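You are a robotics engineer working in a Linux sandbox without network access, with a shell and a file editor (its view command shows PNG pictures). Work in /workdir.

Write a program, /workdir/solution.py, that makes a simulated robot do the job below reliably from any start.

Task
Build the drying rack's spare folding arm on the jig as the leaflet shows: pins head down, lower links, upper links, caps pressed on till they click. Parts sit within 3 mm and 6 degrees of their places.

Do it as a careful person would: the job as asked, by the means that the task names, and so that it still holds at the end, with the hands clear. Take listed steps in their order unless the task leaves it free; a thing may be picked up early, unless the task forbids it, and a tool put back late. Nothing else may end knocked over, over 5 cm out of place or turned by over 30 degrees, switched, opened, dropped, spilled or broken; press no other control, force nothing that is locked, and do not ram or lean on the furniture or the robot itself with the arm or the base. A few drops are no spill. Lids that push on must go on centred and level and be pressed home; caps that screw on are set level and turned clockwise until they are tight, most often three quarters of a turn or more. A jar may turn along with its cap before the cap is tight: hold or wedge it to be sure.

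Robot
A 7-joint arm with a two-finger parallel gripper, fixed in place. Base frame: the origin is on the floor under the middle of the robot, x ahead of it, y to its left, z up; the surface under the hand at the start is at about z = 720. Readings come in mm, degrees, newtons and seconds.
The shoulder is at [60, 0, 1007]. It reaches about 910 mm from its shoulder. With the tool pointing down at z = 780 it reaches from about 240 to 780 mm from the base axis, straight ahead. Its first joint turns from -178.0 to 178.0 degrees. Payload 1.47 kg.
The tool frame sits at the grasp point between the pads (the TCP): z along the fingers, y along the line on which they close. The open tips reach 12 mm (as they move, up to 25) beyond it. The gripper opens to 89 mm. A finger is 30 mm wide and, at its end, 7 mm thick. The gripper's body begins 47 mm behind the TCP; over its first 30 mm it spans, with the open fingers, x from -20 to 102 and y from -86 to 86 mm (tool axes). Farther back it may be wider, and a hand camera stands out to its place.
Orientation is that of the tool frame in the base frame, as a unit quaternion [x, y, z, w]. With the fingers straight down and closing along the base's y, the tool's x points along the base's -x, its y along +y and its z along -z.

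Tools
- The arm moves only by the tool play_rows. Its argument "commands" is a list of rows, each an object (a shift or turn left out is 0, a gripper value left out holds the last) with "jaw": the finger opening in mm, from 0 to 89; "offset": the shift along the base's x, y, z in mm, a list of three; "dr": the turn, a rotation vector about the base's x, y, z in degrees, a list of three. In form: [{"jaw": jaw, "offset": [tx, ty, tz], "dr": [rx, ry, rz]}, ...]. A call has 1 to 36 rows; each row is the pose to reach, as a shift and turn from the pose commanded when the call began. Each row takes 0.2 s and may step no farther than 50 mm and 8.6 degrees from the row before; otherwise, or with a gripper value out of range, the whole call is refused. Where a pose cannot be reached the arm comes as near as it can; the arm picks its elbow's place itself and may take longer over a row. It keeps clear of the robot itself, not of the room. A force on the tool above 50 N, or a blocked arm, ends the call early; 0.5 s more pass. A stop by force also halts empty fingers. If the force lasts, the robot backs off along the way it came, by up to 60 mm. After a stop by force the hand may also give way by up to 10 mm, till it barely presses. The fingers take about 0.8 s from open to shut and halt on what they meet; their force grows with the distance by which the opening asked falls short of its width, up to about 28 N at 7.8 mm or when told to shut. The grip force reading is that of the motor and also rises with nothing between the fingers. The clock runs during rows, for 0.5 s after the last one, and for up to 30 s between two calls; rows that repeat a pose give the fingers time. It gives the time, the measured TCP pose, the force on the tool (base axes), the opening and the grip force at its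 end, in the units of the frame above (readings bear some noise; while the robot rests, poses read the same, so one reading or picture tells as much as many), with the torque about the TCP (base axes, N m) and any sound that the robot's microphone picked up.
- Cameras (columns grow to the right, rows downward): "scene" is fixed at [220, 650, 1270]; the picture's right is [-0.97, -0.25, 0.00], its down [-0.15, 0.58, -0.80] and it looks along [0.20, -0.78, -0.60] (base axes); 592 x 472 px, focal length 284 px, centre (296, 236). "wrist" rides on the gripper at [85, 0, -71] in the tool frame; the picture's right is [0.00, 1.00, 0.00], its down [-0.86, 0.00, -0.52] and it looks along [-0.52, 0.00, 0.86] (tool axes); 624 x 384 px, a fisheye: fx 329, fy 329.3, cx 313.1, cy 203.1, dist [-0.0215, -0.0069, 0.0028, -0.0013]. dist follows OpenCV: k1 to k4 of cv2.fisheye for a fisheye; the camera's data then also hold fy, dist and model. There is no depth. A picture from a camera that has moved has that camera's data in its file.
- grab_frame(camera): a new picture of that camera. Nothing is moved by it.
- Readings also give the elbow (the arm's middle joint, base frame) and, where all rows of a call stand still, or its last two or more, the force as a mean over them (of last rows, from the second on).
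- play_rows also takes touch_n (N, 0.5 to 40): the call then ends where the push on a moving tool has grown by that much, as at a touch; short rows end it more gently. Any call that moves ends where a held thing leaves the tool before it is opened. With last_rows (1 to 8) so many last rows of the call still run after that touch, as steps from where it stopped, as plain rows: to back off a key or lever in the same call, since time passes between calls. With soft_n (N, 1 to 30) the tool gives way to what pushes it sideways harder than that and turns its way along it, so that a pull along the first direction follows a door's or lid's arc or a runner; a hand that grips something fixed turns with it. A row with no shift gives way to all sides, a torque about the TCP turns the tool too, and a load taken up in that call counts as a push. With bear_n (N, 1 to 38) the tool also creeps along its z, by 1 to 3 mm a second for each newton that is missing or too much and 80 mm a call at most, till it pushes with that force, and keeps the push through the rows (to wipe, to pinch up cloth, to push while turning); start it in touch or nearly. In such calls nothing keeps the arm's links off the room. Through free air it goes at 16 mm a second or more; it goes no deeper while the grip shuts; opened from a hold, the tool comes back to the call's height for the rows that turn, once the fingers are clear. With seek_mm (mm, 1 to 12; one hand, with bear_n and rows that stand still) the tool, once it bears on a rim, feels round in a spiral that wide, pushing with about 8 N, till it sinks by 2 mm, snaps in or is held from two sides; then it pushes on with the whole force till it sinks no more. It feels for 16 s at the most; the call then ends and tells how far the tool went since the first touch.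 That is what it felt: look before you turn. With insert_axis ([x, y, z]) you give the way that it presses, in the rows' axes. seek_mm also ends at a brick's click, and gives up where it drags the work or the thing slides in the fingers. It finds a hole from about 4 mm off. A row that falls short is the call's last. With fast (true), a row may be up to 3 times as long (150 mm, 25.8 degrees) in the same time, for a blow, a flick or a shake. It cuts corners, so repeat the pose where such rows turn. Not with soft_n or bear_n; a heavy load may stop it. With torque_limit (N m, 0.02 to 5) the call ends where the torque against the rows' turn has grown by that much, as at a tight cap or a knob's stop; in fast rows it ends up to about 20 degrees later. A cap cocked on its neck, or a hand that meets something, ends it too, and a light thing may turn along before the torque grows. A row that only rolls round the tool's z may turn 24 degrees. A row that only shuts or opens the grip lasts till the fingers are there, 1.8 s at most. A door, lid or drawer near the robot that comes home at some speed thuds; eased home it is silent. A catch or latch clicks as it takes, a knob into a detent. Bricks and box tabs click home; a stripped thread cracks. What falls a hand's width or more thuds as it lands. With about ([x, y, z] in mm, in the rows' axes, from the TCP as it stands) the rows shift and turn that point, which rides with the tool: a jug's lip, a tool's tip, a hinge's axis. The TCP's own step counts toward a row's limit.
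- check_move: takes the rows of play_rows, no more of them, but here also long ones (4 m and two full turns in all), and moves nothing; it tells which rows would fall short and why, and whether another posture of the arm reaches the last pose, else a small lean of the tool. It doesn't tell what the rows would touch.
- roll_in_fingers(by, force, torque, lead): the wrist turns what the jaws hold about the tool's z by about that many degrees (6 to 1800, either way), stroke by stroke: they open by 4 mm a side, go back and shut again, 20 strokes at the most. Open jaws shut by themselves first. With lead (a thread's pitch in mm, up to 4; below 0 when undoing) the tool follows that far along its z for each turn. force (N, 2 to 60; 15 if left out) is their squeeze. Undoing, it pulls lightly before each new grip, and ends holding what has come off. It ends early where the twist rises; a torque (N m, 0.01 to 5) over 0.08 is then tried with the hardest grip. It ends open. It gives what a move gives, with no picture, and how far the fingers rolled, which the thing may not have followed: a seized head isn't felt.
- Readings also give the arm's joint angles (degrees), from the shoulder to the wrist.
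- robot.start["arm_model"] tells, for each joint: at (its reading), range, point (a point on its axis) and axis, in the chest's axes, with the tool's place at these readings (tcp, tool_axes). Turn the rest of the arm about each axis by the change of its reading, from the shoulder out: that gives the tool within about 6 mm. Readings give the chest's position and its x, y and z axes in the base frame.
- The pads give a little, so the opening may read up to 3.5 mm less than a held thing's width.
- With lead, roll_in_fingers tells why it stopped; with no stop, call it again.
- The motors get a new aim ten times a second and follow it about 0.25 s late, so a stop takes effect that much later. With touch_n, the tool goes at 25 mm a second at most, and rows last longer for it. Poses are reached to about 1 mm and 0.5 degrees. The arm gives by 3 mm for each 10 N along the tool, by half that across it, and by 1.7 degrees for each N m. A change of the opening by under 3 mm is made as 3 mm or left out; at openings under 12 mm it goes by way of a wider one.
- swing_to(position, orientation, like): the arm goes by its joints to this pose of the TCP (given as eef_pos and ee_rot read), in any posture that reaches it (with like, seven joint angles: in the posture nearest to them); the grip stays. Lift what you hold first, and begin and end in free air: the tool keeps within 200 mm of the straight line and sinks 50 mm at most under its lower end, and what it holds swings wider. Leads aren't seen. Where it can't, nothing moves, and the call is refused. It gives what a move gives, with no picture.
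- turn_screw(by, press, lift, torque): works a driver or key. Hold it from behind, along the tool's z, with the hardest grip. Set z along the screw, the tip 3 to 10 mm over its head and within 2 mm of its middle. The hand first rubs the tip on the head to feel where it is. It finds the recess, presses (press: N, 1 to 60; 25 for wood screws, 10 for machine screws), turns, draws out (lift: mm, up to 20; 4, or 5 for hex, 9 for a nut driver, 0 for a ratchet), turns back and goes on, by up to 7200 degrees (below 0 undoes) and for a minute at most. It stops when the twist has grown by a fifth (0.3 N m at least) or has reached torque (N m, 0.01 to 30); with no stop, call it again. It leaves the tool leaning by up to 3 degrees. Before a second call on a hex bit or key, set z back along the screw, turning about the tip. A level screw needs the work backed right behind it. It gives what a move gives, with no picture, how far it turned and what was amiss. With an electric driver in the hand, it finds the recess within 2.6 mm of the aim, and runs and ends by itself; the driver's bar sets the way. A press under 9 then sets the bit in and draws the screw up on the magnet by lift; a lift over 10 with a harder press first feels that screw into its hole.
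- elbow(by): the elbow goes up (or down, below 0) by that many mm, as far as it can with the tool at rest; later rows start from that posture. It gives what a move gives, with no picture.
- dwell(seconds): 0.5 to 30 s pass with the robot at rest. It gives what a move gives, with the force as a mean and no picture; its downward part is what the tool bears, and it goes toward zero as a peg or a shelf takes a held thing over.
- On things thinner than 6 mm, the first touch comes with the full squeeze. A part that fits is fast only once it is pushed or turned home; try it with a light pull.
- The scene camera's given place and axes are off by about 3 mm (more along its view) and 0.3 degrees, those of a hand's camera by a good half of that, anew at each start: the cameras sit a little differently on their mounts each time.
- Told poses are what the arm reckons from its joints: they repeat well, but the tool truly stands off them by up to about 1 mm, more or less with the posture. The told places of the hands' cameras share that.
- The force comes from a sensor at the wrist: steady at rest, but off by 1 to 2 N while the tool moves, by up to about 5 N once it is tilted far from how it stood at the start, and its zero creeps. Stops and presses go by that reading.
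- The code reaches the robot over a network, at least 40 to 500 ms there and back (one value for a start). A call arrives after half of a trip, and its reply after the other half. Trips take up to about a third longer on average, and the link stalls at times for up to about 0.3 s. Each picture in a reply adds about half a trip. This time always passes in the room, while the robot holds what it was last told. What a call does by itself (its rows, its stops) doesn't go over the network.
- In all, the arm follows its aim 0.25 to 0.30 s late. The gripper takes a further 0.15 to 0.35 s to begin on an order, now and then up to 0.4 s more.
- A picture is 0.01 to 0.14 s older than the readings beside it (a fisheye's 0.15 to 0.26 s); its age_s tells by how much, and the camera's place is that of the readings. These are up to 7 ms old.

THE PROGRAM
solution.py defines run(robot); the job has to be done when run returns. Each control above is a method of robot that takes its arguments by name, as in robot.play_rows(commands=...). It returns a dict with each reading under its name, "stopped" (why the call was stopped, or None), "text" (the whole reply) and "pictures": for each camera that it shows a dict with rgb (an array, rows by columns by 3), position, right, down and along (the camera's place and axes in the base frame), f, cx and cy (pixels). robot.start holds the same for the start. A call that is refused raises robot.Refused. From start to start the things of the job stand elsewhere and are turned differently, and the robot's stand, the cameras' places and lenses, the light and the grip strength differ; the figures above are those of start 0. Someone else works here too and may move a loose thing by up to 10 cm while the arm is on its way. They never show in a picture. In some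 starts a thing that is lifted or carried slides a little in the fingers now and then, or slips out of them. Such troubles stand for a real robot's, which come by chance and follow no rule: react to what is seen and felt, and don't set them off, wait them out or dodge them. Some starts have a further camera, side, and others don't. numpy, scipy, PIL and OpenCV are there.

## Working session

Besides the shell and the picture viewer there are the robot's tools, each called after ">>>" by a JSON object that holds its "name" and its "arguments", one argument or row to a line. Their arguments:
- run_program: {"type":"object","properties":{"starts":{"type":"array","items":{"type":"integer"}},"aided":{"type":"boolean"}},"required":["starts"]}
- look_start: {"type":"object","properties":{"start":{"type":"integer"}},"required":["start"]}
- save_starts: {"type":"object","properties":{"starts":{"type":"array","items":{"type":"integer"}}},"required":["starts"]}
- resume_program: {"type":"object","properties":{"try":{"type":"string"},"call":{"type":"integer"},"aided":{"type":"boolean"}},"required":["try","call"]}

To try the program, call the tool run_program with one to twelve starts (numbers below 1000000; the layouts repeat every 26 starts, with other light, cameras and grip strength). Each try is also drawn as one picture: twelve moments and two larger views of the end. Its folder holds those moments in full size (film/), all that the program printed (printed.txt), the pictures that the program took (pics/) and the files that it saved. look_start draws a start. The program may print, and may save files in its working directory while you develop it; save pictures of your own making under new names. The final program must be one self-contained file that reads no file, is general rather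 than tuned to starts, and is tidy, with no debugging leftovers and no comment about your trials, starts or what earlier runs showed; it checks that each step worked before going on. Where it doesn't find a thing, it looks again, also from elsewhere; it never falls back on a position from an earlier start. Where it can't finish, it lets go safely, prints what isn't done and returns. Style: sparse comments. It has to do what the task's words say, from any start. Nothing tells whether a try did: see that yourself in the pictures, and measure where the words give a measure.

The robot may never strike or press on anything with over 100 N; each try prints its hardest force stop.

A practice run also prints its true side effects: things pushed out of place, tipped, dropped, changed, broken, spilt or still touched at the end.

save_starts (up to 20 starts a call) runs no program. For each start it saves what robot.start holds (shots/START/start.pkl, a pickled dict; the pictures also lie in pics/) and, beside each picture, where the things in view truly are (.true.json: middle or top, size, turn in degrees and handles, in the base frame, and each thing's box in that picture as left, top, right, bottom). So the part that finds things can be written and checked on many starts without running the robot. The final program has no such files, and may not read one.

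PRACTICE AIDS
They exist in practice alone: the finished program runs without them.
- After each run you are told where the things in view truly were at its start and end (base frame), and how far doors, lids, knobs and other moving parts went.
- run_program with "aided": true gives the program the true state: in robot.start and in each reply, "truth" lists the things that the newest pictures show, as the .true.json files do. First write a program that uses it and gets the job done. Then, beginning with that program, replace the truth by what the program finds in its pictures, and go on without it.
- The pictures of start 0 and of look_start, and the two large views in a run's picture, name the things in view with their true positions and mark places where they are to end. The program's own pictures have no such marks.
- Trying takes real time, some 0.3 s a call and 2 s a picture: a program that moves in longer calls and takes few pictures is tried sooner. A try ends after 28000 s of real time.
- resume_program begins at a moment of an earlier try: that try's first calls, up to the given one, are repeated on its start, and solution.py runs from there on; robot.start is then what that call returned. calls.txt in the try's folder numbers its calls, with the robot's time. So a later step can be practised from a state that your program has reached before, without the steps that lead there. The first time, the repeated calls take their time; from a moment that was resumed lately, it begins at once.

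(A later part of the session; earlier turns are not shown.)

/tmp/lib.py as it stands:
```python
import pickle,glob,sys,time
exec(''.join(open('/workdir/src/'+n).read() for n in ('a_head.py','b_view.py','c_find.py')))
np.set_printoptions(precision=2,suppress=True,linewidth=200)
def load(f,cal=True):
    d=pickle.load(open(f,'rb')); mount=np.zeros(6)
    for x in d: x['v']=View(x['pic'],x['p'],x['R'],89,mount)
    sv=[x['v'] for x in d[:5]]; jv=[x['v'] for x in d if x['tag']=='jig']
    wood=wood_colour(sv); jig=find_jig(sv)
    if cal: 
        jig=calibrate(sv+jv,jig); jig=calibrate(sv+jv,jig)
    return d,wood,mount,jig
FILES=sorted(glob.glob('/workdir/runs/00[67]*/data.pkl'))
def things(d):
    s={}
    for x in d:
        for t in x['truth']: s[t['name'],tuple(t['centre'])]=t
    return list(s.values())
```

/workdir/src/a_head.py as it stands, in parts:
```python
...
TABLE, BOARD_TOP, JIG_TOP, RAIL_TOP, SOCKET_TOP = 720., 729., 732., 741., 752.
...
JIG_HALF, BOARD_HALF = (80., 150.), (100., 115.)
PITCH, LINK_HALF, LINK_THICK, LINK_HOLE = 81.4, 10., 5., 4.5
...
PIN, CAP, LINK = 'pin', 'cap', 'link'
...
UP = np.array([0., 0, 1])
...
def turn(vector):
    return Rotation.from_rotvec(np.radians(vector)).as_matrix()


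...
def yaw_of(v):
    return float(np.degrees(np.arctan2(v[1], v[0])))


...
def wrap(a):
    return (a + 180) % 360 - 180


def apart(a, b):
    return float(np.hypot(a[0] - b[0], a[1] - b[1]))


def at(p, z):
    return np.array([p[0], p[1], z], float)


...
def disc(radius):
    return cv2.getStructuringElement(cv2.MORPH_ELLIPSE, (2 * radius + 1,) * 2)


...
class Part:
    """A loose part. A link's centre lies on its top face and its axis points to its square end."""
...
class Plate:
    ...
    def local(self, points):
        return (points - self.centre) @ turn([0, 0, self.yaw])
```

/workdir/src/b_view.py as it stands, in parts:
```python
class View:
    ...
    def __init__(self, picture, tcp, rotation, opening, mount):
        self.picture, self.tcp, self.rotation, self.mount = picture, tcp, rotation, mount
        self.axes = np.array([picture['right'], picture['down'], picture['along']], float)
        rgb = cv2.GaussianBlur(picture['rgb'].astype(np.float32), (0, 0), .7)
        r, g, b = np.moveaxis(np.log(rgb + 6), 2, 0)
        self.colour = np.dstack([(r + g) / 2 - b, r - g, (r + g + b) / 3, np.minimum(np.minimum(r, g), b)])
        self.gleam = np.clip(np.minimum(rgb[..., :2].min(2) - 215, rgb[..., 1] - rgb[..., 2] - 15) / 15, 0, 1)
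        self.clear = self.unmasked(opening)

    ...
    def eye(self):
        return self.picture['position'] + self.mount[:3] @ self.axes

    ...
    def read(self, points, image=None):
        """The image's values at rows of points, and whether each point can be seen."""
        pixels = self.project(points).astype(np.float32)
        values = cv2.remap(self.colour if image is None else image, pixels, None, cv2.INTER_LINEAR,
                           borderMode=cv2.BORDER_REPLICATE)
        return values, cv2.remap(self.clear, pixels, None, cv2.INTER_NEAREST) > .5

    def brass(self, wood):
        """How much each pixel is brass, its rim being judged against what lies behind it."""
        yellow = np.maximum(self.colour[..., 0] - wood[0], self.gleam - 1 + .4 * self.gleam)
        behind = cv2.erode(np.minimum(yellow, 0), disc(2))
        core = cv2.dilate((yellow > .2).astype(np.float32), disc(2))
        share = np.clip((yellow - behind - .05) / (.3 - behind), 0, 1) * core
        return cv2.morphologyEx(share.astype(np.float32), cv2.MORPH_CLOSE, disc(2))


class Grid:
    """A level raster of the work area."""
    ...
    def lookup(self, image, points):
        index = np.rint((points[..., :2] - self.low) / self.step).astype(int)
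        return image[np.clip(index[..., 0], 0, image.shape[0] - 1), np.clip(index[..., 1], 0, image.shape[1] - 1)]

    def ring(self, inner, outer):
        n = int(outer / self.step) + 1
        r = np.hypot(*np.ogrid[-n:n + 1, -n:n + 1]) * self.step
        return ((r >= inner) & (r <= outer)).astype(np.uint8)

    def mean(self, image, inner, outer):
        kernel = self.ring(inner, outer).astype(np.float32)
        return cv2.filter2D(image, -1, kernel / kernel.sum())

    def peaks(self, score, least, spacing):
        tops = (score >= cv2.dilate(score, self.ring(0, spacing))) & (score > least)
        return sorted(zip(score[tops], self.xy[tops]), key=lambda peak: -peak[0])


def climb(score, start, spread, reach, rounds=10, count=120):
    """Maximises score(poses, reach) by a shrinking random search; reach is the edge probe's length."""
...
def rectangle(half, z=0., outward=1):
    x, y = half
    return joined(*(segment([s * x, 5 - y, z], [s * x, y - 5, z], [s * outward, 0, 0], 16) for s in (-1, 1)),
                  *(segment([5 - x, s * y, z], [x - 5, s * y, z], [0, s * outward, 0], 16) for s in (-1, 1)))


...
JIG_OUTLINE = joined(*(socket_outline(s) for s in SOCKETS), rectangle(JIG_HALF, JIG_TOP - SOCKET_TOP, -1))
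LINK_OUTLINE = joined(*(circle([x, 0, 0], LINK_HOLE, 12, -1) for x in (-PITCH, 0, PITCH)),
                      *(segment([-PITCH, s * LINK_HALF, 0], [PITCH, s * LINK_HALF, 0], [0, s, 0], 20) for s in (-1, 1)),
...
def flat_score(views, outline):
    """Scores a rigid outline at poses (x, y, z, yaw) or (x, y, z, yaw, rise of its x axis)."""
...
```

View /workdir/v/m.png

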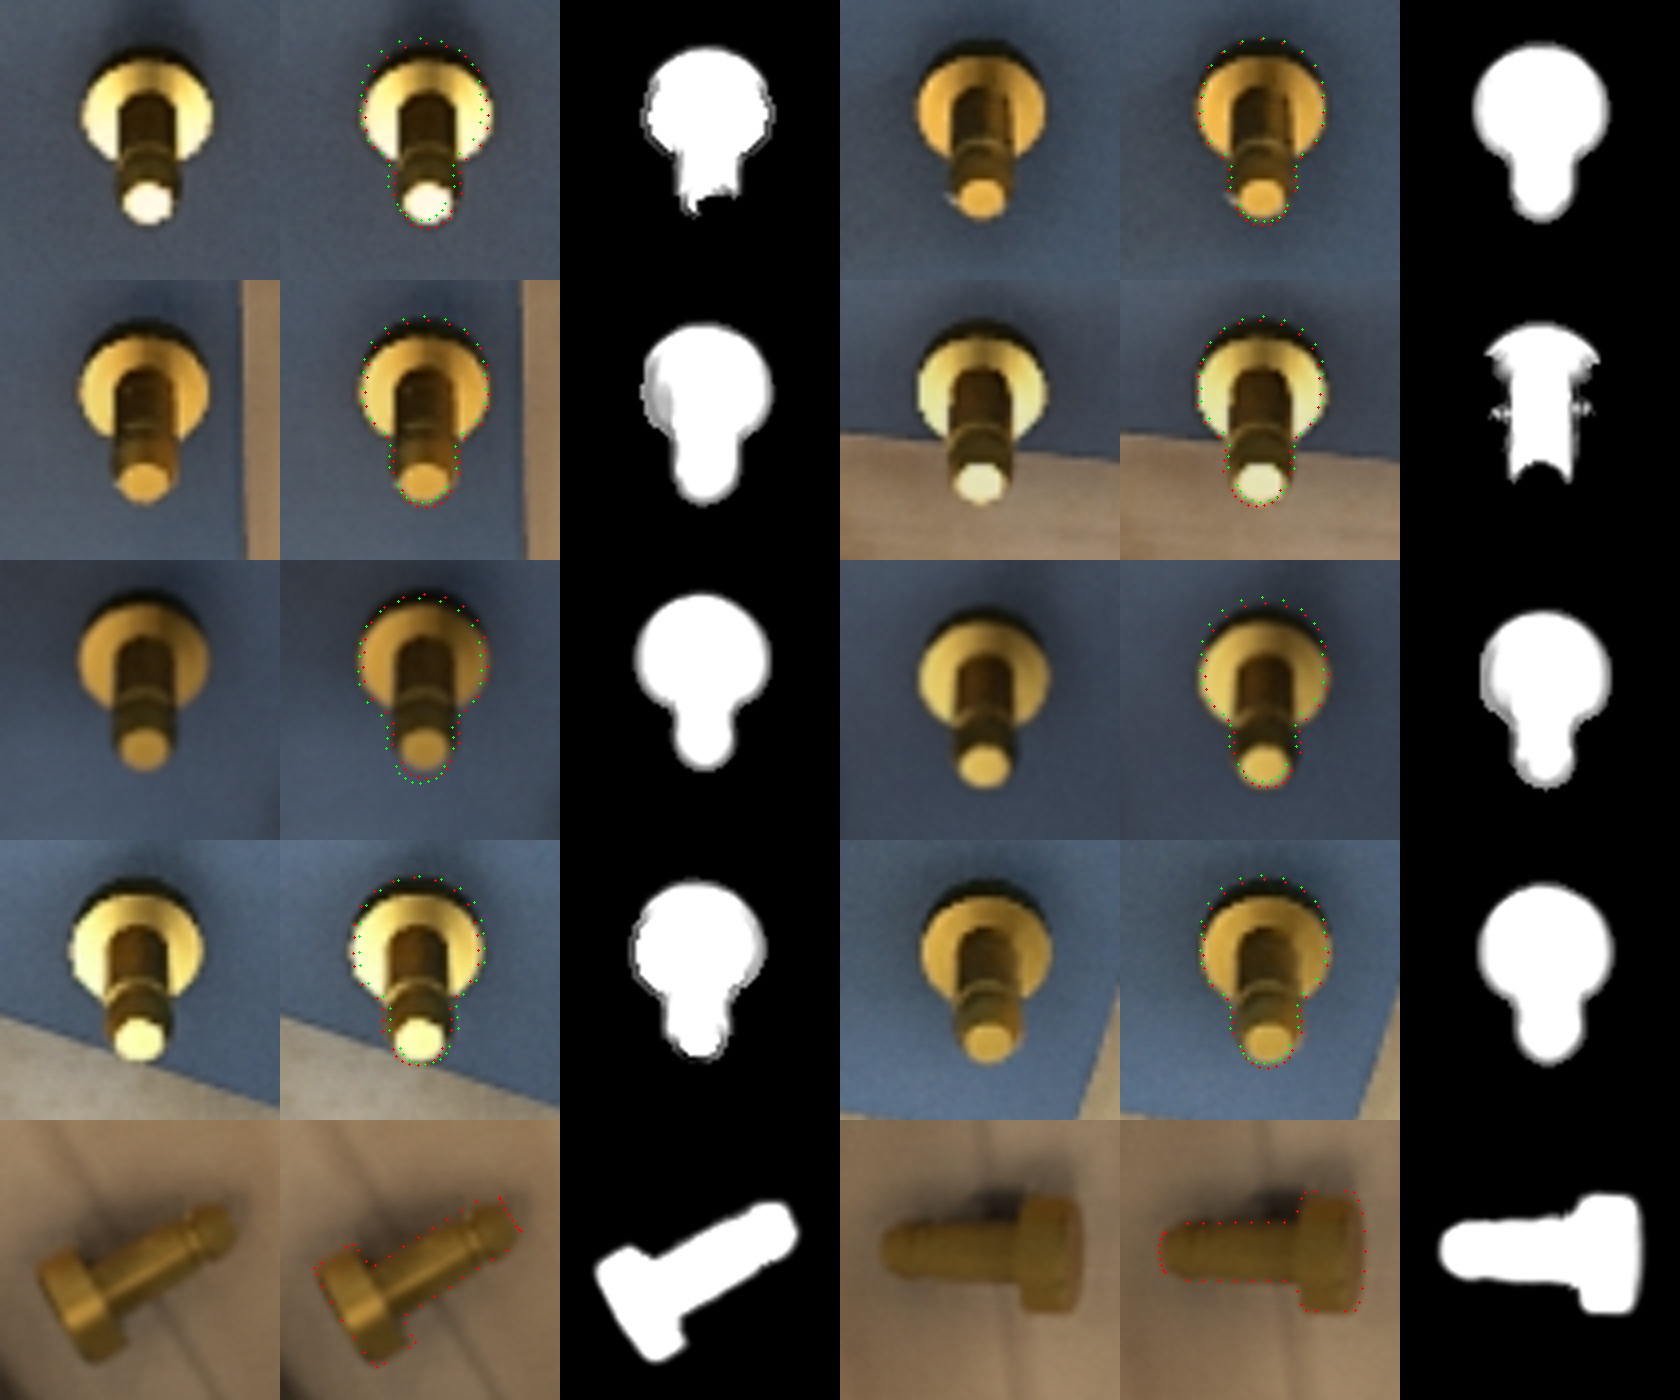

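```bash
cd /workdir && python3 - <<'E'
s=open('src/b_view.py').read()
s=s.replace('''np.clip(np.minimum(rgb[..., :2].min(2) - 215, rgb[..., 1] - rgb[..., 2] - 15) / 15, 0, 1)''','''(rgb[..., :2].min(2) > 200) & (rgb[..., 1] > rgb[..., 2] + 6)''')
s=s.replace('''        yellow = np.maximum(self.colour[..., 0] - wood[0], self.gleam - 1 + .4 * self.gleam)
''','''        yellow = self.colour[..., 0] - wood[0]
        yellow[self.gleam & (cv2.dilate(yellow, disc(7)) > .25)] = .4
''')
s=s.replace('''    def peaks(self''','''    def box_mean(self, image, yaw, xs, ys):
        n = int(np.hypot(max(map(abs, xs)), max(map(abs, ys))) / self.step) + 1
        x, y, _ = np.moveaxis(np.dstack(np.mgrid[-n:n + 1, -n:n + 1, 0:1]) * self.step @ turn([0, 0, yaw]), 2, 0)
        kernel = ((x >= xs[0]) & (x <= xs[1]) & (y >= ys[0]) & (y <= ys[1])).astype(np.float32)
        return cv2.filter2D(image, -1, kernel / kernel.sum())

    def peaks(self''')
s=s.replace('''LINK_OUTLINE = joined''','''BOARD_OUTLINE = rectangle(BOARD_HALF, outward=-1)
LINK_OUTLINE = joined''')
open('src/b_view.py','w').write(s)
E
cat >> src/c_find.py <<'E'


def best_turns(grid, scores, yaws, least, spacing):
    """Peaks of a stack of maps, one for each yaw, as (score, xy, yaw)."""
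    index = np.argmax(scores, 0)
    return [(value, xy, yaws[grid.lookup(index, xy)]) for value, xy in grid.peaks(np.max(scores, 0), least, spacing)]


def find_boards(views, wood):
    grid, yaws = Grid((200, -750), (950, 750), 5.), np.arange(-45, 45, 5)
    colours, seen = zip(*(view.read(grid.points(BOARD_TOP)) for view in views))
    painted = np.clip((wood[1] - np.array(colours)[..., 1] - .08) / .1, 0, 1)
    painted = ((painted * seen).sum(0) / np.maximum(np.sum(seen, 0), 1)).astype(np.float32)
    x, y = BOARD_HALF
    scores = [2.5 * grid.box_mean(painted, yaw, (-x, x), (-y, y))
              - 2 * grid.box_mean(painted, yaw, (-x - 20, x + 20), (-y - 20, y + 20)) for yaw in yaws]
    boards = []
    for _, xy, yaw in best_turns(grid, scores, yaws, .3, 120)[:4]:
        pose, value = climb(flat_score(views, BOARD_OUTLINE), [*xy, BOARD_TOP, yaw], [6, 6, 0, 3], (7, 1.5), 14)
        if value > .42:
            boards.append(Plate(pose[:3], pose[3]))
        find_boards.log.append(value)
    return boards
find_boards.log = []


def fit_link(views, near, yaw, spread=(6, 6, 5, 3, 2), reach=(4, .9)):
    pose, value = climb(flat_score(views, LINK_OUTLINE), [*near, yaw, 0], spread, reach, 16, 160)
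    axis = turn([0, 0, pose[3]]) @ turn([0, -pose[4], 0])[:, 0]
    return Part(LINK, pose[:3], axis, value)


def squareness(views, link):
    """Above zero if the end that the link's axis points to is the square one."""
    side = np.cross(UP, link.axis)
    total = 0.
    for end in (1, -1):
        for view in views:
            probes = np.array([[[7.6, 7.6], [3.5, 7], [13, 13]], [[7.6, -7.6], [3.5, -7], [13, -13]]])
            colour, seen = view.read(link.centre + end * (PITCH + probes[..., :1]) * link.axis + probes[..., 1:] * side)
            corner, face, beyond = np.moveaxis(colour, 1, 0)
            share = ((corner - beyond) * (face - beyond)).sum(1) / (((face - beyond) ** 2).sum(1) + .05)
            total += end * ((np.clip(share, 0, 1) - .5) * seen.all(1)).sum()
    return total / len(views)


def spot_links(view, wood):
    """Places and yaws of pale bars, as (score, xy, yaw)."""
    grid, yaws = Grid(view.eye[:2] - 400, view.eye[:2] + 400, 3.), np.arange(0, 180, 5)
    colour, seen = view.read(grid.points(RAIL_TOP))
    colour = colour - wood
    pale = colour[..., 3] - 2 * np.maximum(np.hypot(colour[..., 0] + .27, 1.5 * (colour[..., 1] + .13)) - .12, 0)
    pale = np.clip(pale, -.8, .4) * seen
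    length = (-PITCH - 6, PITCH + 6)
    scores = [grid.box_mean(pale, yaw, length, (-6, 6))
              - np.maximum(*(grid.box_mean(pale, yaw, length, ys) for ys in ((-22, -14), (14, 22)))) for yaw in yaws]
    return best_turns(grid, scores, yaws, .2, 30)


def tall_things(views, wood, grid, plates):
    """A safe guess of the heights of what is neither bare table nor a plate, nor small."""
    points = grid.points(TABLE)
    known = np.zeros(points.shape[:2], np.uint8)
    for view in views:
        colour, seen = view.read(points)
        yellow, red, light, _ = np.moveaxis(grid.mean(colour, 0, 4) - wood, 2, 0)
        known |= seen & (abs(yellow - .03) < .15) & (abs(red) < .085) & (light > -.6)
    known = cv2.morphologyEx(known, cv2.MORPH_OPEN, grid.ring(0, 8))
    for plate, half in plates:
        known |= (abs(plate.local(points)[..., :2]) < np.add(half, 10)).all(2)
    unknown = cv2.morphologyEx(1 - known, cv2.MORPH_OPEN, grid.ring(0, 22))
    unknown = cv2.morphologyEx(unknown, cv2.MORPH_CLOSE, grid.ring(0, 30))
    depth = ndimage.distance_transform_edt(unknown) * grid.step
    return (TABLE + np.minimum(unknown * 20 + 3 * depth, 280)).astype(np.float32)
E
cat > /tmp/t4.py <<'E'
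exec(open('/tmp/lib.py').read())
from multiprocessing import Pool
def work(f):
    out=[]
    d,wood,mount,jig=load(f); sv=[x['v'] for x in d[:5]]; T=things(d)
    t0=time.time(); find_boards.log.clear(); B=find_boards(sv,wood); t1=time.time()
    o=f[14:25]+' '+str(np.array(find_boards.log))
    for b in B:
        t=min((t for t in T if 'board' in t['name']),key=lambda t:apart(t['centre'],b.centre)); o+=' %s %.1f'%((b.centre-t['centre'])[:2],wrap(2*(b.yaw-t['yaw']-90))/2)
    out.append(o)
    grid=Grid((150,-750),(950,800),2.)
    tall=tall_things(sv,wood,grid,[(jig,JIG_HALF)]+[(b,BOARD_HALF) for b in B]); t2=time.time()
    c=sorted((p for v in sv for p in spot_links(v,wood)),key=lambda p:-p[0]); L=[]; tried=[];t3=time.time()
    for s,xy,yaw in c:
        if grid.lookup(tall,xy)>TABLE or any(apart(xy,q)<20 for q in tried): continue
        tried.append(xy); l=fit_link(sv,at(xy,746),yaw); 
        t=min((t for t in T if t['name']=='flat link'),key=lambda t:apart(t['centre'],l.centre))
        out.append('    %.2f %.2f %s yaw %.1f sq %.2f'%(s,l.score,l.centre-at(t['centre'],746),wrap(2*(yaw_of(l.axis)-t['yaw']))/2,squareness(sv,l)*np.sign(l.axis[1])))
    out.append('    t %.1f %.1f %.1f %.1f'%(t1-t0,t2-t1,t3-t2,time.time()-t3))
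    P=grid.points(720); best=np.full(P.shape[:2],1e9); im=np.zeros(P.shape,np.uint8)
    for v in sv:
        c,s=v.read(P,v.picture['rgb']); dd=np.where(s,np.linalg.norm(P-v.eye,axis=2),1e9); m=dd<best; im[m]=c[m]; best[m]=dd[m]
    im[...,0]=np.where(tall>720,np.clip(im[...,0]*.5+100+(tall-720)/4,0,255),im[...,0])
    return out,im[::-1,::-1,::-1]
if __name__=='__main__':
    cv2.setNumThreads(1)
    R=Pool(2).map(work,FILES)
    for o,e in R: print('\n'.join(o))
    ims=[cv2.resize(e,None,fx=.8,fy=.8) for o,e in R]
    cv2.imwrite('/workdir/v/m.png',np.vstack([np.hstack(ims[i:i+3]) for i in range(0,12,3)]))
E
export OMP_NUM_THREADS=1; time python3 /tmp/t4.py
```

```text
006_start15 [0.73 0.57 0.26 0.21] [0.03 1.59] 0.1 [ 0.81 -3.78] 0.1
    1.08 0.72 [ 0.17 -0.99  1.62] yaw 0.3 sq 0.71
    1.05 0.74 [ 1.04 -1.09  1.25] yaw -0.1 sq 0.76
    0.98 0.71 [-0.03 -0.91  1.25] yaw 0.3 sq 0.71
    0.98 0.73 [ 1.03 -1.17  1.23] yaw -0.1 sq 0.66
    0.80 0.23 [95.08 -8.43 -2.04] yaw -2.5 sq 0.09
    0.78 0.22 [ 153.49 -217.38    9.2 ] yaw 65.4 sq -0.45
    0.52 0.19 [  99.86 -204.93    4.39] yaw -4.2 sq 0.18
    0.34 0.30 [-35.07 257.74   5.68] yaw 39.9 sq -0.20
    0.34 0.21 [-42.43  29.16  -8.43] yaw -3.8 sq -0.09
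    0.34 0.22 [-39.77  35.25   1.37] yaw -17.8 sq 0.24
    0.33 0.20 [ 180.86 -209.14    7.34] yaw 88.5 sq -0.50
    0.33 0.27 [-96.08 258.88   4.89] yaw -10.4 sq 0.17
    0.32 0.23 [ -42.21 -300.49   -6.83] yaw 1.3 sq -0.08
    0.32 0.20 [-42.24 192.07  -3.43] yaw -9.9 sq -0.25
    0.29 0.23 [ -15.89 -260.1     3.89] yaw 39.1 sq 0.42
    0.27 0.18 [ 285.49 -237.    -12.09] yaw 2.7 sq 0.19
    0.26 0.27 [  11.65 -294.66    9.63] yaw 42.9 sq 0.78
    0.26 0.27 [ -27.23 -249.5     6.07] yaw 46.4 sq 0.29
    0.26 0.24 [-17.39 268.54   8.47] yaw -48.4 sq -0.41
    0.25 0.17 [-64.56  14.53  -2.9 ] yaw -72.0 sq 0.57
    0.22 0.28 [-98.51 239.23  10.83] yaw -0.5 sq 0.05
    0.21 0.35 [ -21.2  -127.17  -17.9 ] yaw 89.9 sq -0.55
    0.21 0.23 [ -95.28 -285.85   -3.84] yaw -2.2 sq -0.26
    0.21 0.20 [ -34.9  -213.69    2.13] yaw -20.2 sq 0.22
    0.21 0.30 [ -21.37 -159.65    6.45] yaw -16.0 sq -0.10
    0.21 0.31 [ -92.7  -299.65    8.92] yaw 45.6 sq -0.27
    0.21 0.19 [  43.73 -166.65    4.63] yaw 68.1 sq -0.02
    0.20 0.25 [ -2.07 207.9    2.39] yaw 23.2 sq -0.38
    0.20 0.19 [  25.59 -253.16    1.14] yaw -53.8 sq -0.78
    t 0.3 0.2 1.7 2.7
006_start18 [0.7  0.62 0.3  0.21] [-0.78  3.19] 0.0 [-0.8 -2.5] 0.3
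    1.07 0.69 [-0.47 -0.65 -0.17] yaw 0.4 sq 0.45
    1.07 0.69 [-0.74  0.69  0.49] yaw -0.0 sq 0.60
    0.86 0.65 [-0.62 -0.28 -0.42] yaw 0.4 sq 0.34
    0.79 0.66 [-1.02  0.6   0.32] yaw -0.1 sq 0.63
    0.67 0.33 [ 0.3  26.11 -0.97] yaw -1.7 sq -1.06
    0.61 0.24 [ 179.87 -224.9     3.21] yaw 64.9 sq -0.43
    0.41 0.27 [-110.8   222.87    1.07] yaw 2.2 sq -0.05
    0.36 0.20 [ 20.78 284.86  -1.35] yaw -6.6 sq 0.16
    0.34 0.22 [-83.25 281.32   5.42] yaw 42.5 sq -0.38
    0.32 0.19 [-39.75 302.17  -3.97] yaw 2.2 sq -0.27
    0.32 0.28 [ -52.52 -264.61    6.63] yaw 44.7 sq 0.45
    0.31 0.24 [ -35.08 -158.84   -6.  ] yaw 80.7 sq -0.15
    0.30 0.24 [ -34.27 -279.9    -6.37] yaw 44.0 sq 0.71
    0.30 0.26 [-109.49  155.67    2.48] yaw -0.2 sq 0.84
    0.30 0.26 [ -44.88 -276.22    6.99] yaw 47.1 sq 0.44
    0.30 0.19 [ -70.29 -274.14    5.59] yaw -44.4 sq -0.03
    0.28 0.22 [-31.9  249.78   7.24] yaw -50.0 sq -0.37
    0.27 0.28 [-25.43 225.34  -6.04] yaw 42.0 sq 0.12
    0.24 0.23 [ -84.98 -205.19   -6.52] yaw 27.4 sq 0.32
    0.22 0.30 [-22.65 159.18   4.53] yaw 15.8 sq 0.13
    0.22 0.21 [-42.23 253.13   6.87] yaw 60.9 sq 0.16
    0.21 0.27 [ 4.16 96.39 -1.26] yaw -13.3 sq -0.46
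    0.21 0.17 [ 14.49 240.1    6.07] yaw 47.8 sq 0.67
    0.20 0.22 [-36.91 220.82  -2.73] yaw 31.8 sq -0.27
    t 0.3 0.2 1.8 2.1
007_start28 [0.64 0.63 0.28 0.18] [-0.95  3.43] 0.5 [-2.2   0.32] -0.0
    1.09 0.75 [-0.86  0.37  0.5 ] yaw -0.1 sq 0.84
    0.92 0.70 [-0.7  -0.63 -0.37] yaw 0.3 sq 0.67
    0.92 0.75 [-0.84  1.4   0.15] yaw -0.0 sq 0.70
    0.89 0.75 [-0.86  0.37  0.48] yaw -0.1 sq 0.85
    0.79 0.69 [-0.58 -0.28 -0.74] yaw 0.1 sq 0.63
    0.75 0.21 [ 159.47 -243.51   -7.5 ] yaw 60.3 sq -0.38
    0.66 0.54 [-3.12 -5.8   7.48] yaw -0.0 sq 0.79
    0.59 0.69 [-0.54 -0.37 -0.86] yaw 0.1 sq 0.64
    0.32 0.22 [-37.08 298.03  -7.92] yaw 2.0 sq -0.14
    0.31 0.23 [  -3.31 -290.78   -5.81] yaw 43.5 sq 0.44
    0.29 0.26 [-99.13 251.82   1.76] yaw -4.4 sq -0.10
    0.29 0.29 [-39.13 240.77   7.6 ] yaw 43.3 sq -0.03
    0.28 0.19 [-39.04 176.21   1.85] yaw 0.4 sq -0.05
    0.28 0.22 [-19.04 252.34   6.01] yaw -42.7 sq -0.50
    0.25 0.18 [ 107.28 -211.39    1.15] yaw 58.3 sq -0.43
    0.25 0.13 [-159.84    5.6    -9.05] yaw 2.4 sq -0.24
    0.25 0.28 [-100.38 -296.12   10.98] yaw -8.7 sq 0.03
    0.24 0.23 [ -46.69 -242.03    9.49] yaw -44.3 sq -0.55
    0.24 0.19 [  21.25 -258.75    6.16] yaw -54.7 sq -0.36
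    0.22 0.25 [ -84.55 -290.7     6.93] yaw -41.1 sq -0.50
    0.21 0.25 [-24.95 256.86   6.29] yaw -49.7 sq -0.40
    0.21 0.21 [  12.32 -187.59    3.95] yaw -49.0 sq -0.45
    0.21 0.23 [ 16.51 301.39   9.96] yaw -42.1 sq -1.00
    t 0.3 0.2 1.8 2.0
007_start32 [0.62 0.55 0.58 0.29] [-0.29  4.26] -0.3 [-0.84  1.53] 0.2 [-0.61 -0.81] 0.0
    1.13 0.63 [ 0.07  0.46 -1.62] yaw 0.1 sq 0.44
    1.12 0.64 [-0.22  0.13 -0.31] yaw -0.1 sq 0.56
    1.04 0.63 [ 0.05  0.47 -1.62] yaw 0.1 sq 0.43
    0.96 0.64 [-0.18  0.08 -0.4 ] yaw -0.1 sq 0.55
    0.89 0.59 [ 0.06  0.39 -1.81] yaw 0.2 sq 0.36
    0.78 0.58 [-0.42  0.16 -0.54] yaw -0.2 sq 0.55
    0.68 0.18 [ 199.33 -193.55   -4.07] yaw 85.4 sq 0.10
    0.67 0.21 [ 168.07 -197.01   -4.84] yaw 84.4 sq -0.10
    0.66 0.25 [-109.56  155.86   -2.58] yaw -0.1 sq 0.92
    0.52 0.58 [-0.33  0.08 -0.65] yaw -0.2 sq 0.56
    0.52 0.24 [-97.19 224.16  -0.73] yaw -3.8 sq 0.01
    0.45 0.18 [ 123.26 -200.25   -0.25] yaw 50.6 sq -0.51
    0.33 0.24 [-27.04 158.52   6.22] yaw 7.7 sq 0.77
    0.32 0.19 [-38.22 284.75  -3.04] yaw 2.3 sq 0.49
    0.31 0.23 [  11.07 -293.08    7.26] yaw 43.0 sq 0.99
    0.30 0.28 [-43.91 236.17   4.09] yaw 42.9 sq 0.06
    0.30 0.25 [ -29.06 -249.65    6.01] yaw 46.0 sq 0.37
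    0.29 0.26 [ -37.06 -236.6     6.74] yaw 43.9 sq -0.19
    0.28 0.17 [ -85.03 -190.98   -7.44] yaw 42.8 sq -0.67
    0.28 0.17 [ -40.42 -223.74   -3.02] yaw -11.8 sq 0.24
    0.27 0.20 [  1.8  281.93   5.83] yaw -39.2 sq 0.02
    0.26 0.16 [-48.59  54.79  -5.7 ] yaw -5.6 sq 0.34
    0.25 0.27 [-21.65 159.91   3.57] yaw 15.5 sq 0.17
    0.21 0.16 [  17.4  -241.94    5.48] yaw -44.3 sq -0.68
    t 0.3 0.2 1.7 2.0
007_start34 [0.71 0.6  0.33 0.25] [-0.61 -0.1 ] 0.0 [-0.38 -4.02] 0.0
    1.15 0.75 [-0.22 -0.55 -0.2 ] yaw 0.1 sq 0.64
    1.13 0.75 [-0.26 -0.38  0.58] yaw -0.0 sq 1.03
    1.03 0.73 [-0.31 -0.51 -0.6 ] yaw 0.0 sq 0.52
    1.01 0.74 [-0.28 -0.34  0.28] yaw -0.1 sq 0.98
    0.69 0.28 [ 170.41 -112.77    3.81] yaw 75.5 sq -0.37
    0.32 0.24 [ -97.26 -290.01    5.15] yaw -8.6 sq -0.14
    0.31 0.29 [-104.48  218.97    2.68] yaw -4.8 sq 0.46
    0.30 0.30 [ -37.39 -239.31    9.1 ] yaw 43.2 sq 0.22
    0.28 0.26 [ -25.98 -248.47    4.9 ] yaw 45.6 sq 0.62
    0.26 0.21 [-39.92 290.12  -2.52] yaw 3.3 sq 0.52
    0.26 0.28 [-44.71 234.99   7.33] yaw 37.7 sq 0.29
    0.25 0.24 [  11.22 -292.9     6.8 ] yaw 43.0 sq 0.77
    0.25 0.21 [  1.   283.4    5.94] yaw -40.4 sq -0.12
    0.25 0.18 [ -80.57 -117.9   -10.44] yaw 3.0 sq -0.12
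    0.24 0.25 [-34.12 218.09   6.41] yaw 34.4 sq 0.04
    0.24 0.24 [-23.96 227.8    8.96] yaw -32.1 sq 0.26
    0.22 0.17 [-118.95   25.68   -6.3 ] yaw -53.8 sq -0.20
    0.22 0.22 [ 23.8  217.35   4.11] yaw 3.8 sq 0.40
    0.22 0.22 [-75.2   50.7   -2.95] yaw -67.7 sq 0.50
    0.22 0.17 [-159.32   -0.58   -8.38] yaw -55.2 sq -0.45
    0.21 0.07 [208.86 195.38   2.61] yaw 87.2 sq -0.55
    0.21 0.22 [ -36.66 -157.98    8.64] yaw -5.1 sq -0.61
    0.21 0.30 [-22.11 158.56   3.02] yaw 15.8 sq 0.28
    t 0.3 0.2 1.8 2.1
007_start36 [0.54 0.64 0.65 0.26] [ 0.12 -5.37] 0.3 [-1.06  1.37] -0.1 [-1.2   1.34] -0.1
    1.13 0.70 [ 0.71 -1.24 -2.07] yaw 0.4 sq 0.44
    1.13 0.68 [-1.17 -1.52  0.27] yaw -0.2 sq 0.92
    0.94 0.66 [ 0.72 -1.86 -2.26] yaw 0.4 sq 0.35
    0.86 0.65 [-1.56 -1.63  0.22] yaw -0.3 sq 0.87
    0.66 0.15 [125.39  13.75  -4.21] yaw -6.6 sq 0.04
    0.64 0.43 [-1.12 11.49  0.22] yaw -0.4 sq -0.95
    0.62 0.28 [ 192.93 -173.02  -19.36] yaw 68.2 sq -0.10
    0.50 0.25 [113.7  -69.33  -4.61] yaw -0.6 sq 0.07
    0.38 0.40 [-1.48 11.64  0.05] yaw -0.5 sq -0.92
    0.38 0.20 [-37.44 275.91   7.71] yaw -0.5 sq 1.02
    0.37 0.15 [-85.59  18.95  -3.72] yaw 3.0 sq 0.24
    0.35 0.27 [-110.84  211.84   -0.78] yaw 1.8 sq -0.02
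    0.34 0.29 [ -25.63 -236.87    8.23] yaw 43.5 sq 0.08
    0.33 0.24 [  -7.8  -254.74   -8.53] yaw 42.8 sq 0.75
    0.33 0.13 [-48.09   4.8   -6.31] yaw -8.6 sq 0.45
    0.30 0.25 [ -82.72 -293.33    4.12] yaw -44.0 sq 0.16
    0.30 0.19 [ -29.22 -294.13   -1.72] yaw 3.6 sq -0.24
    0.27 0.25 [-109.79  148.9     4.96] yaw -0.1 sq 0.54
    0.27 0.26 [-44.42 234.53  11.22] yaw 38.2 sq 0.28
    0.26 0.21 [-25.82 217.52   5.48] yaw -1.3 sq -0.15
    0.25 0.17 [-65.48 -33.58  -1.34] yaw 17.7 sq -0.34
    0.25 0.21 [   9.82 -284.14   -0.36] yaw 43.7 sq 1.06
    0.25 0.19 [ -47.41 -181.27   -0.95] yaw -4.1 sq -0.38
    0.23 0.23 [-105.59  116.32  -16.9 ] yaw 4.7 sq 0.91
    0.23 0.24 [ -21.15 -159.22    6.5 ] yaw -3.3 sq -0.62
    0.21 0.28 [-22.63 157.4    2.55] yaw 15.7 sq 0.06
    0.20 0.15 [ 19.34 270.53   4.29] yaw 68.6 sq -0.27
    t 0.3 0.2 1.8 2.4
007_start39 [0.58 0.67 0.66 0.3 ] [-0.31 -2.85] 0.3 [-0.28 -0.14] 0.2 [-0.28  0.04] 0.1
    1.09 0.70 [ 1.72  1.17 -2.07] yaw 0.4 sq 0.46
    1.08 0.47 [ 7.25 81.78 -0.27] yaw 1.2 sq -0.87
    1.05 0.70 [-0.1  -1.55 -0.58] yaw -0.5 sq 0.70
    0.98 0.69 [ 1.32  0.23 -1.01] yaw 0.6 sq 0.34
    0.94 0.70 [ 0.14 -1.95 -1.16] yaw -0.6 sq 0.64
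    0.40 0.26 [-65.82 -95.73  -5.62] yaw 0.5 sq -0.18
    0.39 0.23 [123.86  25.    -4.46] yaw 9.0 sq 0.05
    0.35 0.33 [-107.08  232.36   -4.44] yaw -2.2 sq -0.08
    0.34 0.20 [ 17.  277.8   3.1] yaw -10.1 sq -0.28
    0.28 0.23 [ -44.76 -257.2     1.33] yaw 48.1 sq 0.74
    0.28 0.30 [ -60.02 -236.71   10.34] yaw 48.2 sq -0.18
    0.27 0.22 [ -82.   -159.37    9.14] yaw 21.3 sq -0.45
    0.27 0.21 [  2.84 282.52   5.71] yaw -39.1 sq -0.10
    0.25 0.20 [-40.69 289.31  -5.78] yaw 1.2 sq -0.07
    0.24 0.19 [215.33 -77.49 -12.  ] yaw 81.4 sq -0.08
    0.23 0.26 [-42.64 236.44   5.17] yaw 43.6 sq -0.08
    0.22 0.23 [-66.44  -8.44  -6.73] yaw 6.3 sq -0.35
    0.21 0.29 [-18.32 159.14   2.84] yaw 13.3 sq -0.16
    0.21 0.30 [ 2.   93.56 -2.97] yaw -1.9 sq -0.89
    t 0.3 0.2 1.9 1.7
007_start42 [0.64 0.73 0.28 0.21] [ 0.48 -2.03] 0.2 [-0.76  2.4 ] -0.2
    1.13 0.70 [ 0.19 -0.31  0.09] yaw 0.3 sq 0.58
    1.04 0.48 [-7.46 80.47  1.06] yaw 0.4 sq -0.51
    1.02 0.68 [-0.6   0.07  0.05] yaw -0.1 sq 0.61
    0.95 0.66 [-0.32 -1.41 -0.05] yaw 0.3 sq 0.50
    0.87 0.68 [-0.61  0.08  0.08] yaw -0.1 sq 0.60
    0.82 0.66 [-0.81 -0.05  0.1 ] yaw -0.1 sq 0.60
    0.61 0.43 [-7.75 79.73  0.17] yaw 0.4 sq -0.72
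    0.54 0.06 [219.66 304.64   5.96] yaw 87.5 sq -0.47
    0.54 0.25 [-89.5  244.32  -7.31] yaw -7.4 sq -0.41
    0.49 0.44 [  1.65 -81.22   0.64] yaw -0.3 sq 0.94
    0.49 0.66 [-0.83 -0.04  0.1 ] yaw -0.1 sq 0.60
    0.47 0.21 [ 191.01 -145.01    3.83] yaw 61.1 sq -0.34
    0.43 0.24 [ 218.56 -158.44    0.92] yaw 61.3 sq -0.34
    0.37 0.18 [-69.98 -97.78   0.21] yaw -2.8 sq -0.18
    0.33 0.16 [129.76  12.07  -7.8 ] yaw -5.6 sq 0.23
    0.31 0.19 [-21.22 296.45  -2.62] yaw 0.1 sq 0.15
    0.31 0.18 [ -98.58 -247.73   -3.57] yaw 88.3 sq 0.16
    0.31 0.21 [   2.33 -313.45    6.14] yaw 36.8 sq 0.38
    0.29 0.29 [-26.13 247.96  11.5 ] yaw 40.6 sq 0.46
    0.29 0.26 [ -34.9  -264.71    7.62] yaw 37.5 sq -0.02
    0.29 0.19 [-21.59 312.87  -5.44] yaw -0.8 sq -0.25
    0.28 0.29 [-25.99 248.25   6.05] yaw 40.8 sq 0.15
    0.27 0.19 [-86.93 146.53   8.01] yaw 3.6 sq 0.21
    0.27 0.30 [-42.71  95.98 -15.27] yaw 82.2 sq -0.16
    0.27 0.18 [ -35.23 -114.71   -6.02] yaw -26.1 sq 0.16
    0.27 0.27 [ 173.44 -127.4     6.29] yaw -55.2 sq 0.46
    0.27 0.19 [ -5.73 312.02   4.96] yaw -2.6 sq -0.02
    0.26 0.20 [ -36.9  -197.02   -4.29] yaw -3.6 sq -0.41
    0.26 0.24 [-73.77 -41.28 -17.15] yaw -28.7 sq 0.03
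    0.26 0.20 [-35.9  293.23   6.52] yaw -42.4 sq -0.30
    0.25 0.20 [-35.46 292.98   5.53] yaw -42.6 sq -0.32
    0.24 0.19 [ -50.48 -278.89    6.57] yaw -53.9 sq -0.30
    0.24 0.18 [ -54.26 -222.1    -3.86] yaw 19.0 sq 0.34
    0.24 0.21 [ -55.14 -263.29    0.76] yaw 50.4 sq -0.53
    0.23 0.24 [-34.45 145.27   6.53] yaw 88.6 sq 0.00
    0.22 0.19 [-97.66  90.91  -4.88] yaw 79.8 sq -0.16
    0.20 0.22 [-88.46 170.86   3.39] yaw 2.9 sq 0.26
    t 0.3 0.2 1.7 3.3
007_start45 [0.62 0.62 0.61 0.61] [-0.28  5.01] -0.0 [-0.02  5.01] -0.0 [-0.39 -0.72] -0.2 [-0.51 -0.82] -0.1
    1.06 0.68 [-0.73  0.8   1.56] yaw -0.0 sq 0.58
    1.04 0.72 [ 0.15 -0.07 -1.27] yaw -0.1 sq 0.55
    0.89 0.29 [ 192.05 -137.05    0.77] yaw 62.8 sq -0.18
    0.87 0.66 [-0.99  0.89  0.68] yaw -0.1 sq 0.58
    0.84 0.68 [ 0.09 -0.15 -1.41] yaw -0.1 sq 0.41
    0.49 0.26 [-97.39 226.73   1.4 ] yaw -3.6 sq -0.10
    0.36 0.44 [ -0.09 -81.34   0.17] yaw -0.5 sq 1.33
    0.36 0.35 [ -1.24 -45.56   2.36] yaw -0.4 sq 0.26
    0.36 0.20 [-116.26 -258.79   -2.96] yaw -89.7 sq 0.19
    0.34 0.23 [-38.5  285.15  -3.25] yaw 2.1 sq 0.32
    0.33 0.22 [109.4  -60.14  11.08] yaw -4.4 sq 0.29
    0.33 0.23 [ -40.1  -276.88   11.35] yaw -2.6 sq -0.78
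    0.33 0.26 [  10.1  -294.46    7.69] yaw 42.8 sq 0.88
    0.29 0.29 [ -35.73 -235.74    6.95] yaw 42.4 sq 0.22
    0.29 0.28 [-109.09  155.78   -3.93] yaw -1.5 sq 0.07
    0.29 0.26 [  -0.37 -285.75   -6.51] yaw 42.7 sq 0.72
    0.29 0.24 [127.72 -37.41   0.09] yaw -0.8 sq 0.23
    0.28 0.24 [  21.52 -223.24    1.71] yaw 0.3 sq 0.19
    0.28 0.31 [-44.2  236.55   8.91] yaw 42.8 sq 0.36
    0.27 0.23 [ -53.83 -246.69    6.74] yaw -41.8 sq -0.55
    0.26 0.26 [-25.9  245.97   6.74] yaw -42.5 sq -0.57
    0.25 0.30 [-43.38 237.36   6.14] yaw 43.8 sq 0.56
    0.25 0.28 [ -25.98 -246.92    7.52] yaw 44.0 sq 0.34
    0.23 0.19 [ -77.92 -220.39   -6.31] yaw 68.9 sq 0.10
    0.23 0.25 [ 11.12 -78.23   1.55] yaw 17.8 sq 0.28
    0.22 0.22 [ -48.79 -199.9    -9.49] yaw 16.4 sq 0.14
    0.22 0.28 [-22.57 209.59  -6.12] yaw 43.1 sq 0.10
    0.21 0.26 [  0.7  167.69   7.45] yaw 33.8 sq 0.56
    t 0.3 0.2 1.8 2.5
007_start46 [0.56 0.64 0.3  0.16] [ 0.28 -3.65] -0.2 [0.28 4.12] -0.3
    1.09 0.65 [ 0.32  0.06 -0.74] yaw -0.3 sq 0.62
    1.04 0.65 [ 0.21 -0.27 -0.57] yaw -0.2 sq 0.35
    0.86 0.62 [ 0.09  0.62 -0.87] yaw -0.3 sq 0.57
    0.84 0.61 [-0.13 -0.43 -0.47] yaw -0.1 sq 0.28
    0.81 0.24 [ 153.3  -117.69   12.13] yaw 65.4 sq -0.10
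    0.40 0.27 [-103.5   218.58   -9.28] yaw 0.6 sq 0.02
    0.34 0.24 [ -19.12 -250.11   -7.14] yaw 41.8 sq 0.40
    0.34 0.27 [ -35.76 -236.76    5.51] yaw 42.8 sq 0.35
    0.34 0.22 [-76.61 273.65   5.77] yaw 42.4 sq -0.46
    0.33 0.19 [ 26.77 270.23   6.84] yaw 4.9 sq -0.38
    0.31 0.25 [ -27.84 -249.11    5.32] yaw 45.3 sq 0.52
    0.31 0.20 [ -38.88 -286.59   -3.72] yaw 2.6 sq -0.41
    0.30 0.21 [-98.72 146.92  -2.38] yaw 3.5 sq 0.52
    0.29 0.22 [ 17.56 288.06   7.29] yaw 41.4 sq 1.03
    0.27 0.20 [  8.31 276.49   5.43] yaw -40.8 sq -0.01
    0.24 0.24 [ 5.32 95.66 -1.31] yaw -14.7 sq -0.30
    0.24 0.22 [-33.74 238.69  -1.57] yaw -62.5 sq 0.11
    0.24 0.41 [ 0.42 81.27 -2.22] yaw -1.8 sq -1.27
    0.23 0.25 [-21.94 214.55   7.08] yaw 44.9 sq 0.19
    0.23 0.21 [-100.82 -186.48    2.36] yaw 53.8 sq -0.32
    0.21 0.20 [ -53.65 -210.16   -5.61] yaw 24.9 sq 0.03
    0.20 0.14 [ 25.37 262.19   7.16] yaw 67.0 sq -0.07
    0.20 0.22 [-36.12 108.65  -7.6 ] yaw 40.5 sq 0.19
    t 0.3 0.1 1.7 2.0
007_start47 [0.6  0.7  0.7  0.27] [-0.5  -0.65] -0.4 [-1.18  1.97] -0.1 [-1.19  2.01] -0.1
    1.11 0.73 [-0.82 -0.21 -0.58] yaw -0.2 sq 0.63
    1.05 0.74 [ 0.08 -0.64 -1.85] yaw -0.2 sq 0.70
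    0.89 0.73 [-0.79 -0.23 -0.64] yaw -0.2 sq 0.63
    0.88 0.71 [ 0.04 -0.7  -2.04] yaw -0.2 sq 0.52
    0.84 0.70 [-0.94 -0.38 -0.82] yaw -0.2 sq 0.58
    0.68 0.25 [158.4  -65.52  -4.99] yaw 68.6 sq -0.39
    0.53 0.70 [-0.92 -0.4  -0.85] yaw -0.2 sq 0.58
    0.51 0.29 [  5.08 110.75 -16.8 ] yaw -0.6 sq -1.07
    0.49 0.25 [-107.45  232.2    -7.27] yaw -5.7 sq -0.63
    0.40 0.18 [-115.74 -258.95   -2.93] yaw 89.7 sq -0.20
    0.38 0.07 [ 147.78 -281.69   -2.05] yaw -86.0 sq 0.56
    0.37 0.07 [ 200.11 -290.36   -2.43] yaw 84.6 sq -0.27
    0.35 0.21 [-39.74 286.13  -4.03] yaw 1.5 sq 0.01
    0.32 0.22 [   0.55 -284.91    3.23] yaw 40.9 sq 0.36
    0.31 0.22 [ -43.82 -278.74   11.32] yaw 0.5 sq -0.71
    0.31 0.19 [-175.64  -77.17   -8.67] yaw 1.4 sq -0.03
    0.31 0.41 [  1.52 -39.32  -7.34] yaw 1.6 sq 0.50
    0.31 0.41 [ -3.09 -81.27   7.07] yaw -2.7 sq 1.28
    0.30 0.30 [-44.6  235.67   7.86] yaw 42.3 sq 0.56
    0.29 0.18 [ -24.66 -235.9     4.71] yaw -0.2 sq 0.35
    0.28 0.31 [-106.65  161.3     1.73] yaw 4.4 sq 0.25
    0.28 0.21 [  0.46 283.22   6.1 ] yaw -39.4 sq -0.19
    0.27 0.24 [ 10.48 -74.38   2.03] yaw 18.6 sq 0.33
    0.26 0.25 [ -26.49 -247.76    2.59] yaw 42.9 sq 0.49
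    0.24 0.29 [-43.84 236.78   5.14] yaw 43.4 sq 0.51
    0.24 0.27 [-110.16  219.4     0.59] yaw 0.8 sq 0.17
    0.24 0.22 [-25.85 245.23   5.52] yaw -42.6 sq -0.21
    0.23 0.21 [ -47.7  -212.29   -0.22] yaw 30.2 sq -0.02
    0.23 0.20 [ -54.71 -245.3     4.82] yaw -45.7 sq -0.31
    0.23 0.19 [173.78 -59.56  -2.41] yaw -86.9 sq 0.02
    0.22 0.24 [ -0.07 166.63   6.13] yaw 33.6 sq 0.71
    0.22 0.20 [  20.06 -260.7    -5.91] yaw -89.8 sq -0.01
    0.22 0.27 [-25.44 224.79  -7.37] yaw 41.6 sq -0.01
    0.20 0.15 [ 20.69 265.82  -0.31] yaw 67.5 sq -0.54
    0.20 0.24 [-78.63  99.32  -0.97] yaw 76.8 sq -0.83
    t 0.3 0.2 1.9 3.1
007_start51 [0.61 0.61 0.67 0.29] [-1.14 -2.6 ] 0.0 [0.45 4.5 ] 0.2 [0.22 2.08] 0.0
    1.05 0.72 [-0.07 -0.26 -0.19] yaw 0.1 sq 0.57
    0.98 0.71 [ 0.43  0.56 -0.02] yaw 0.0 sq 0.77
    0.92 0.72 [-1.03  0.31 -0.1 ] yaw -0.1 sq 0.59
    0.91 0.71 [ 0.32  0.68 -0.12] yaw 0.0 sq 0.69
    0.75 0.24 [ 216.54 -217.97   10.55] yaw 56.1 sq 0.07
    0.41 0.16 [ 115.34 -180.8     2.93] yaw -15.7 sq 0.33
    0.40 0.22 [ 225.09 -189.16   -4.39] yaw 85.8 sq 0.04
    0.37 0.20 [ 19.97 277.31   6.08] yaw 9.7 sq -0.23
    0.35 0.32 [-109.33  224.     -1.76] yaw 1.3 sq -0.13
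    0.30 0.23 [ -23.87 -274.69    3.09] yaw 33.1 sq 0.46
    0.28 0.25 [ 10.88 295.87   7.5 ] yaw 43.1 sq 0.68
    0.28 0.25 [ 115.13 -105.62    6.16] yaw -3.0 sq 0.18
    0.28 0.32 [ -40.72 -254.34    8.9 ] yaw 34.3 sq 0.05
    0.26 0.22 [-41.34 289.11  -6.86] yaw 1.6 sq 0.12
    0.26 0.45 [ 0.98 81.83 -1.76] yaw -0.8 sq -1.41
    0.26 0.22 [  5.04 280.05   6.29] yaw -43.0 sq -0.00
    0.23 0.22 [ -64.62 -294.65    5.  ] yaw 66.7 sq -0.51
    0.23 0.30 [-18.72 160.41   2.93] yaw 13.7 sq -0.07
    0.22 0.25 [-50.08 250.2    4.88] yaw 44.9 sq -0.06
    0.22 0.23 [103.08  -6.44  -1.25] yaw -4.8 sq -0.07
    0.22 0.19 [ -48.2  -116.09  -14.29] yaw -52.3 sq 0.40
    0.21 0.24 [ -25.96 -120.43   -7.67] yaw 54.4 sq 0.68
    0.21 0.27 [ -98.31 -197.88    4.38] yaw 37.7 sq -0.14
    0.21 0.23 [-34.39 218.58   7.3 ] yaw 31.5 sq 0.07
    0.20 0.24 [ -39.12 -199.07   -0.15] yaw -18.4 sq 0.13
    t 0.4 0.2 1.8 2.1
real	0m37.484s
user	1m8.343s
sys	0m1.161s
```

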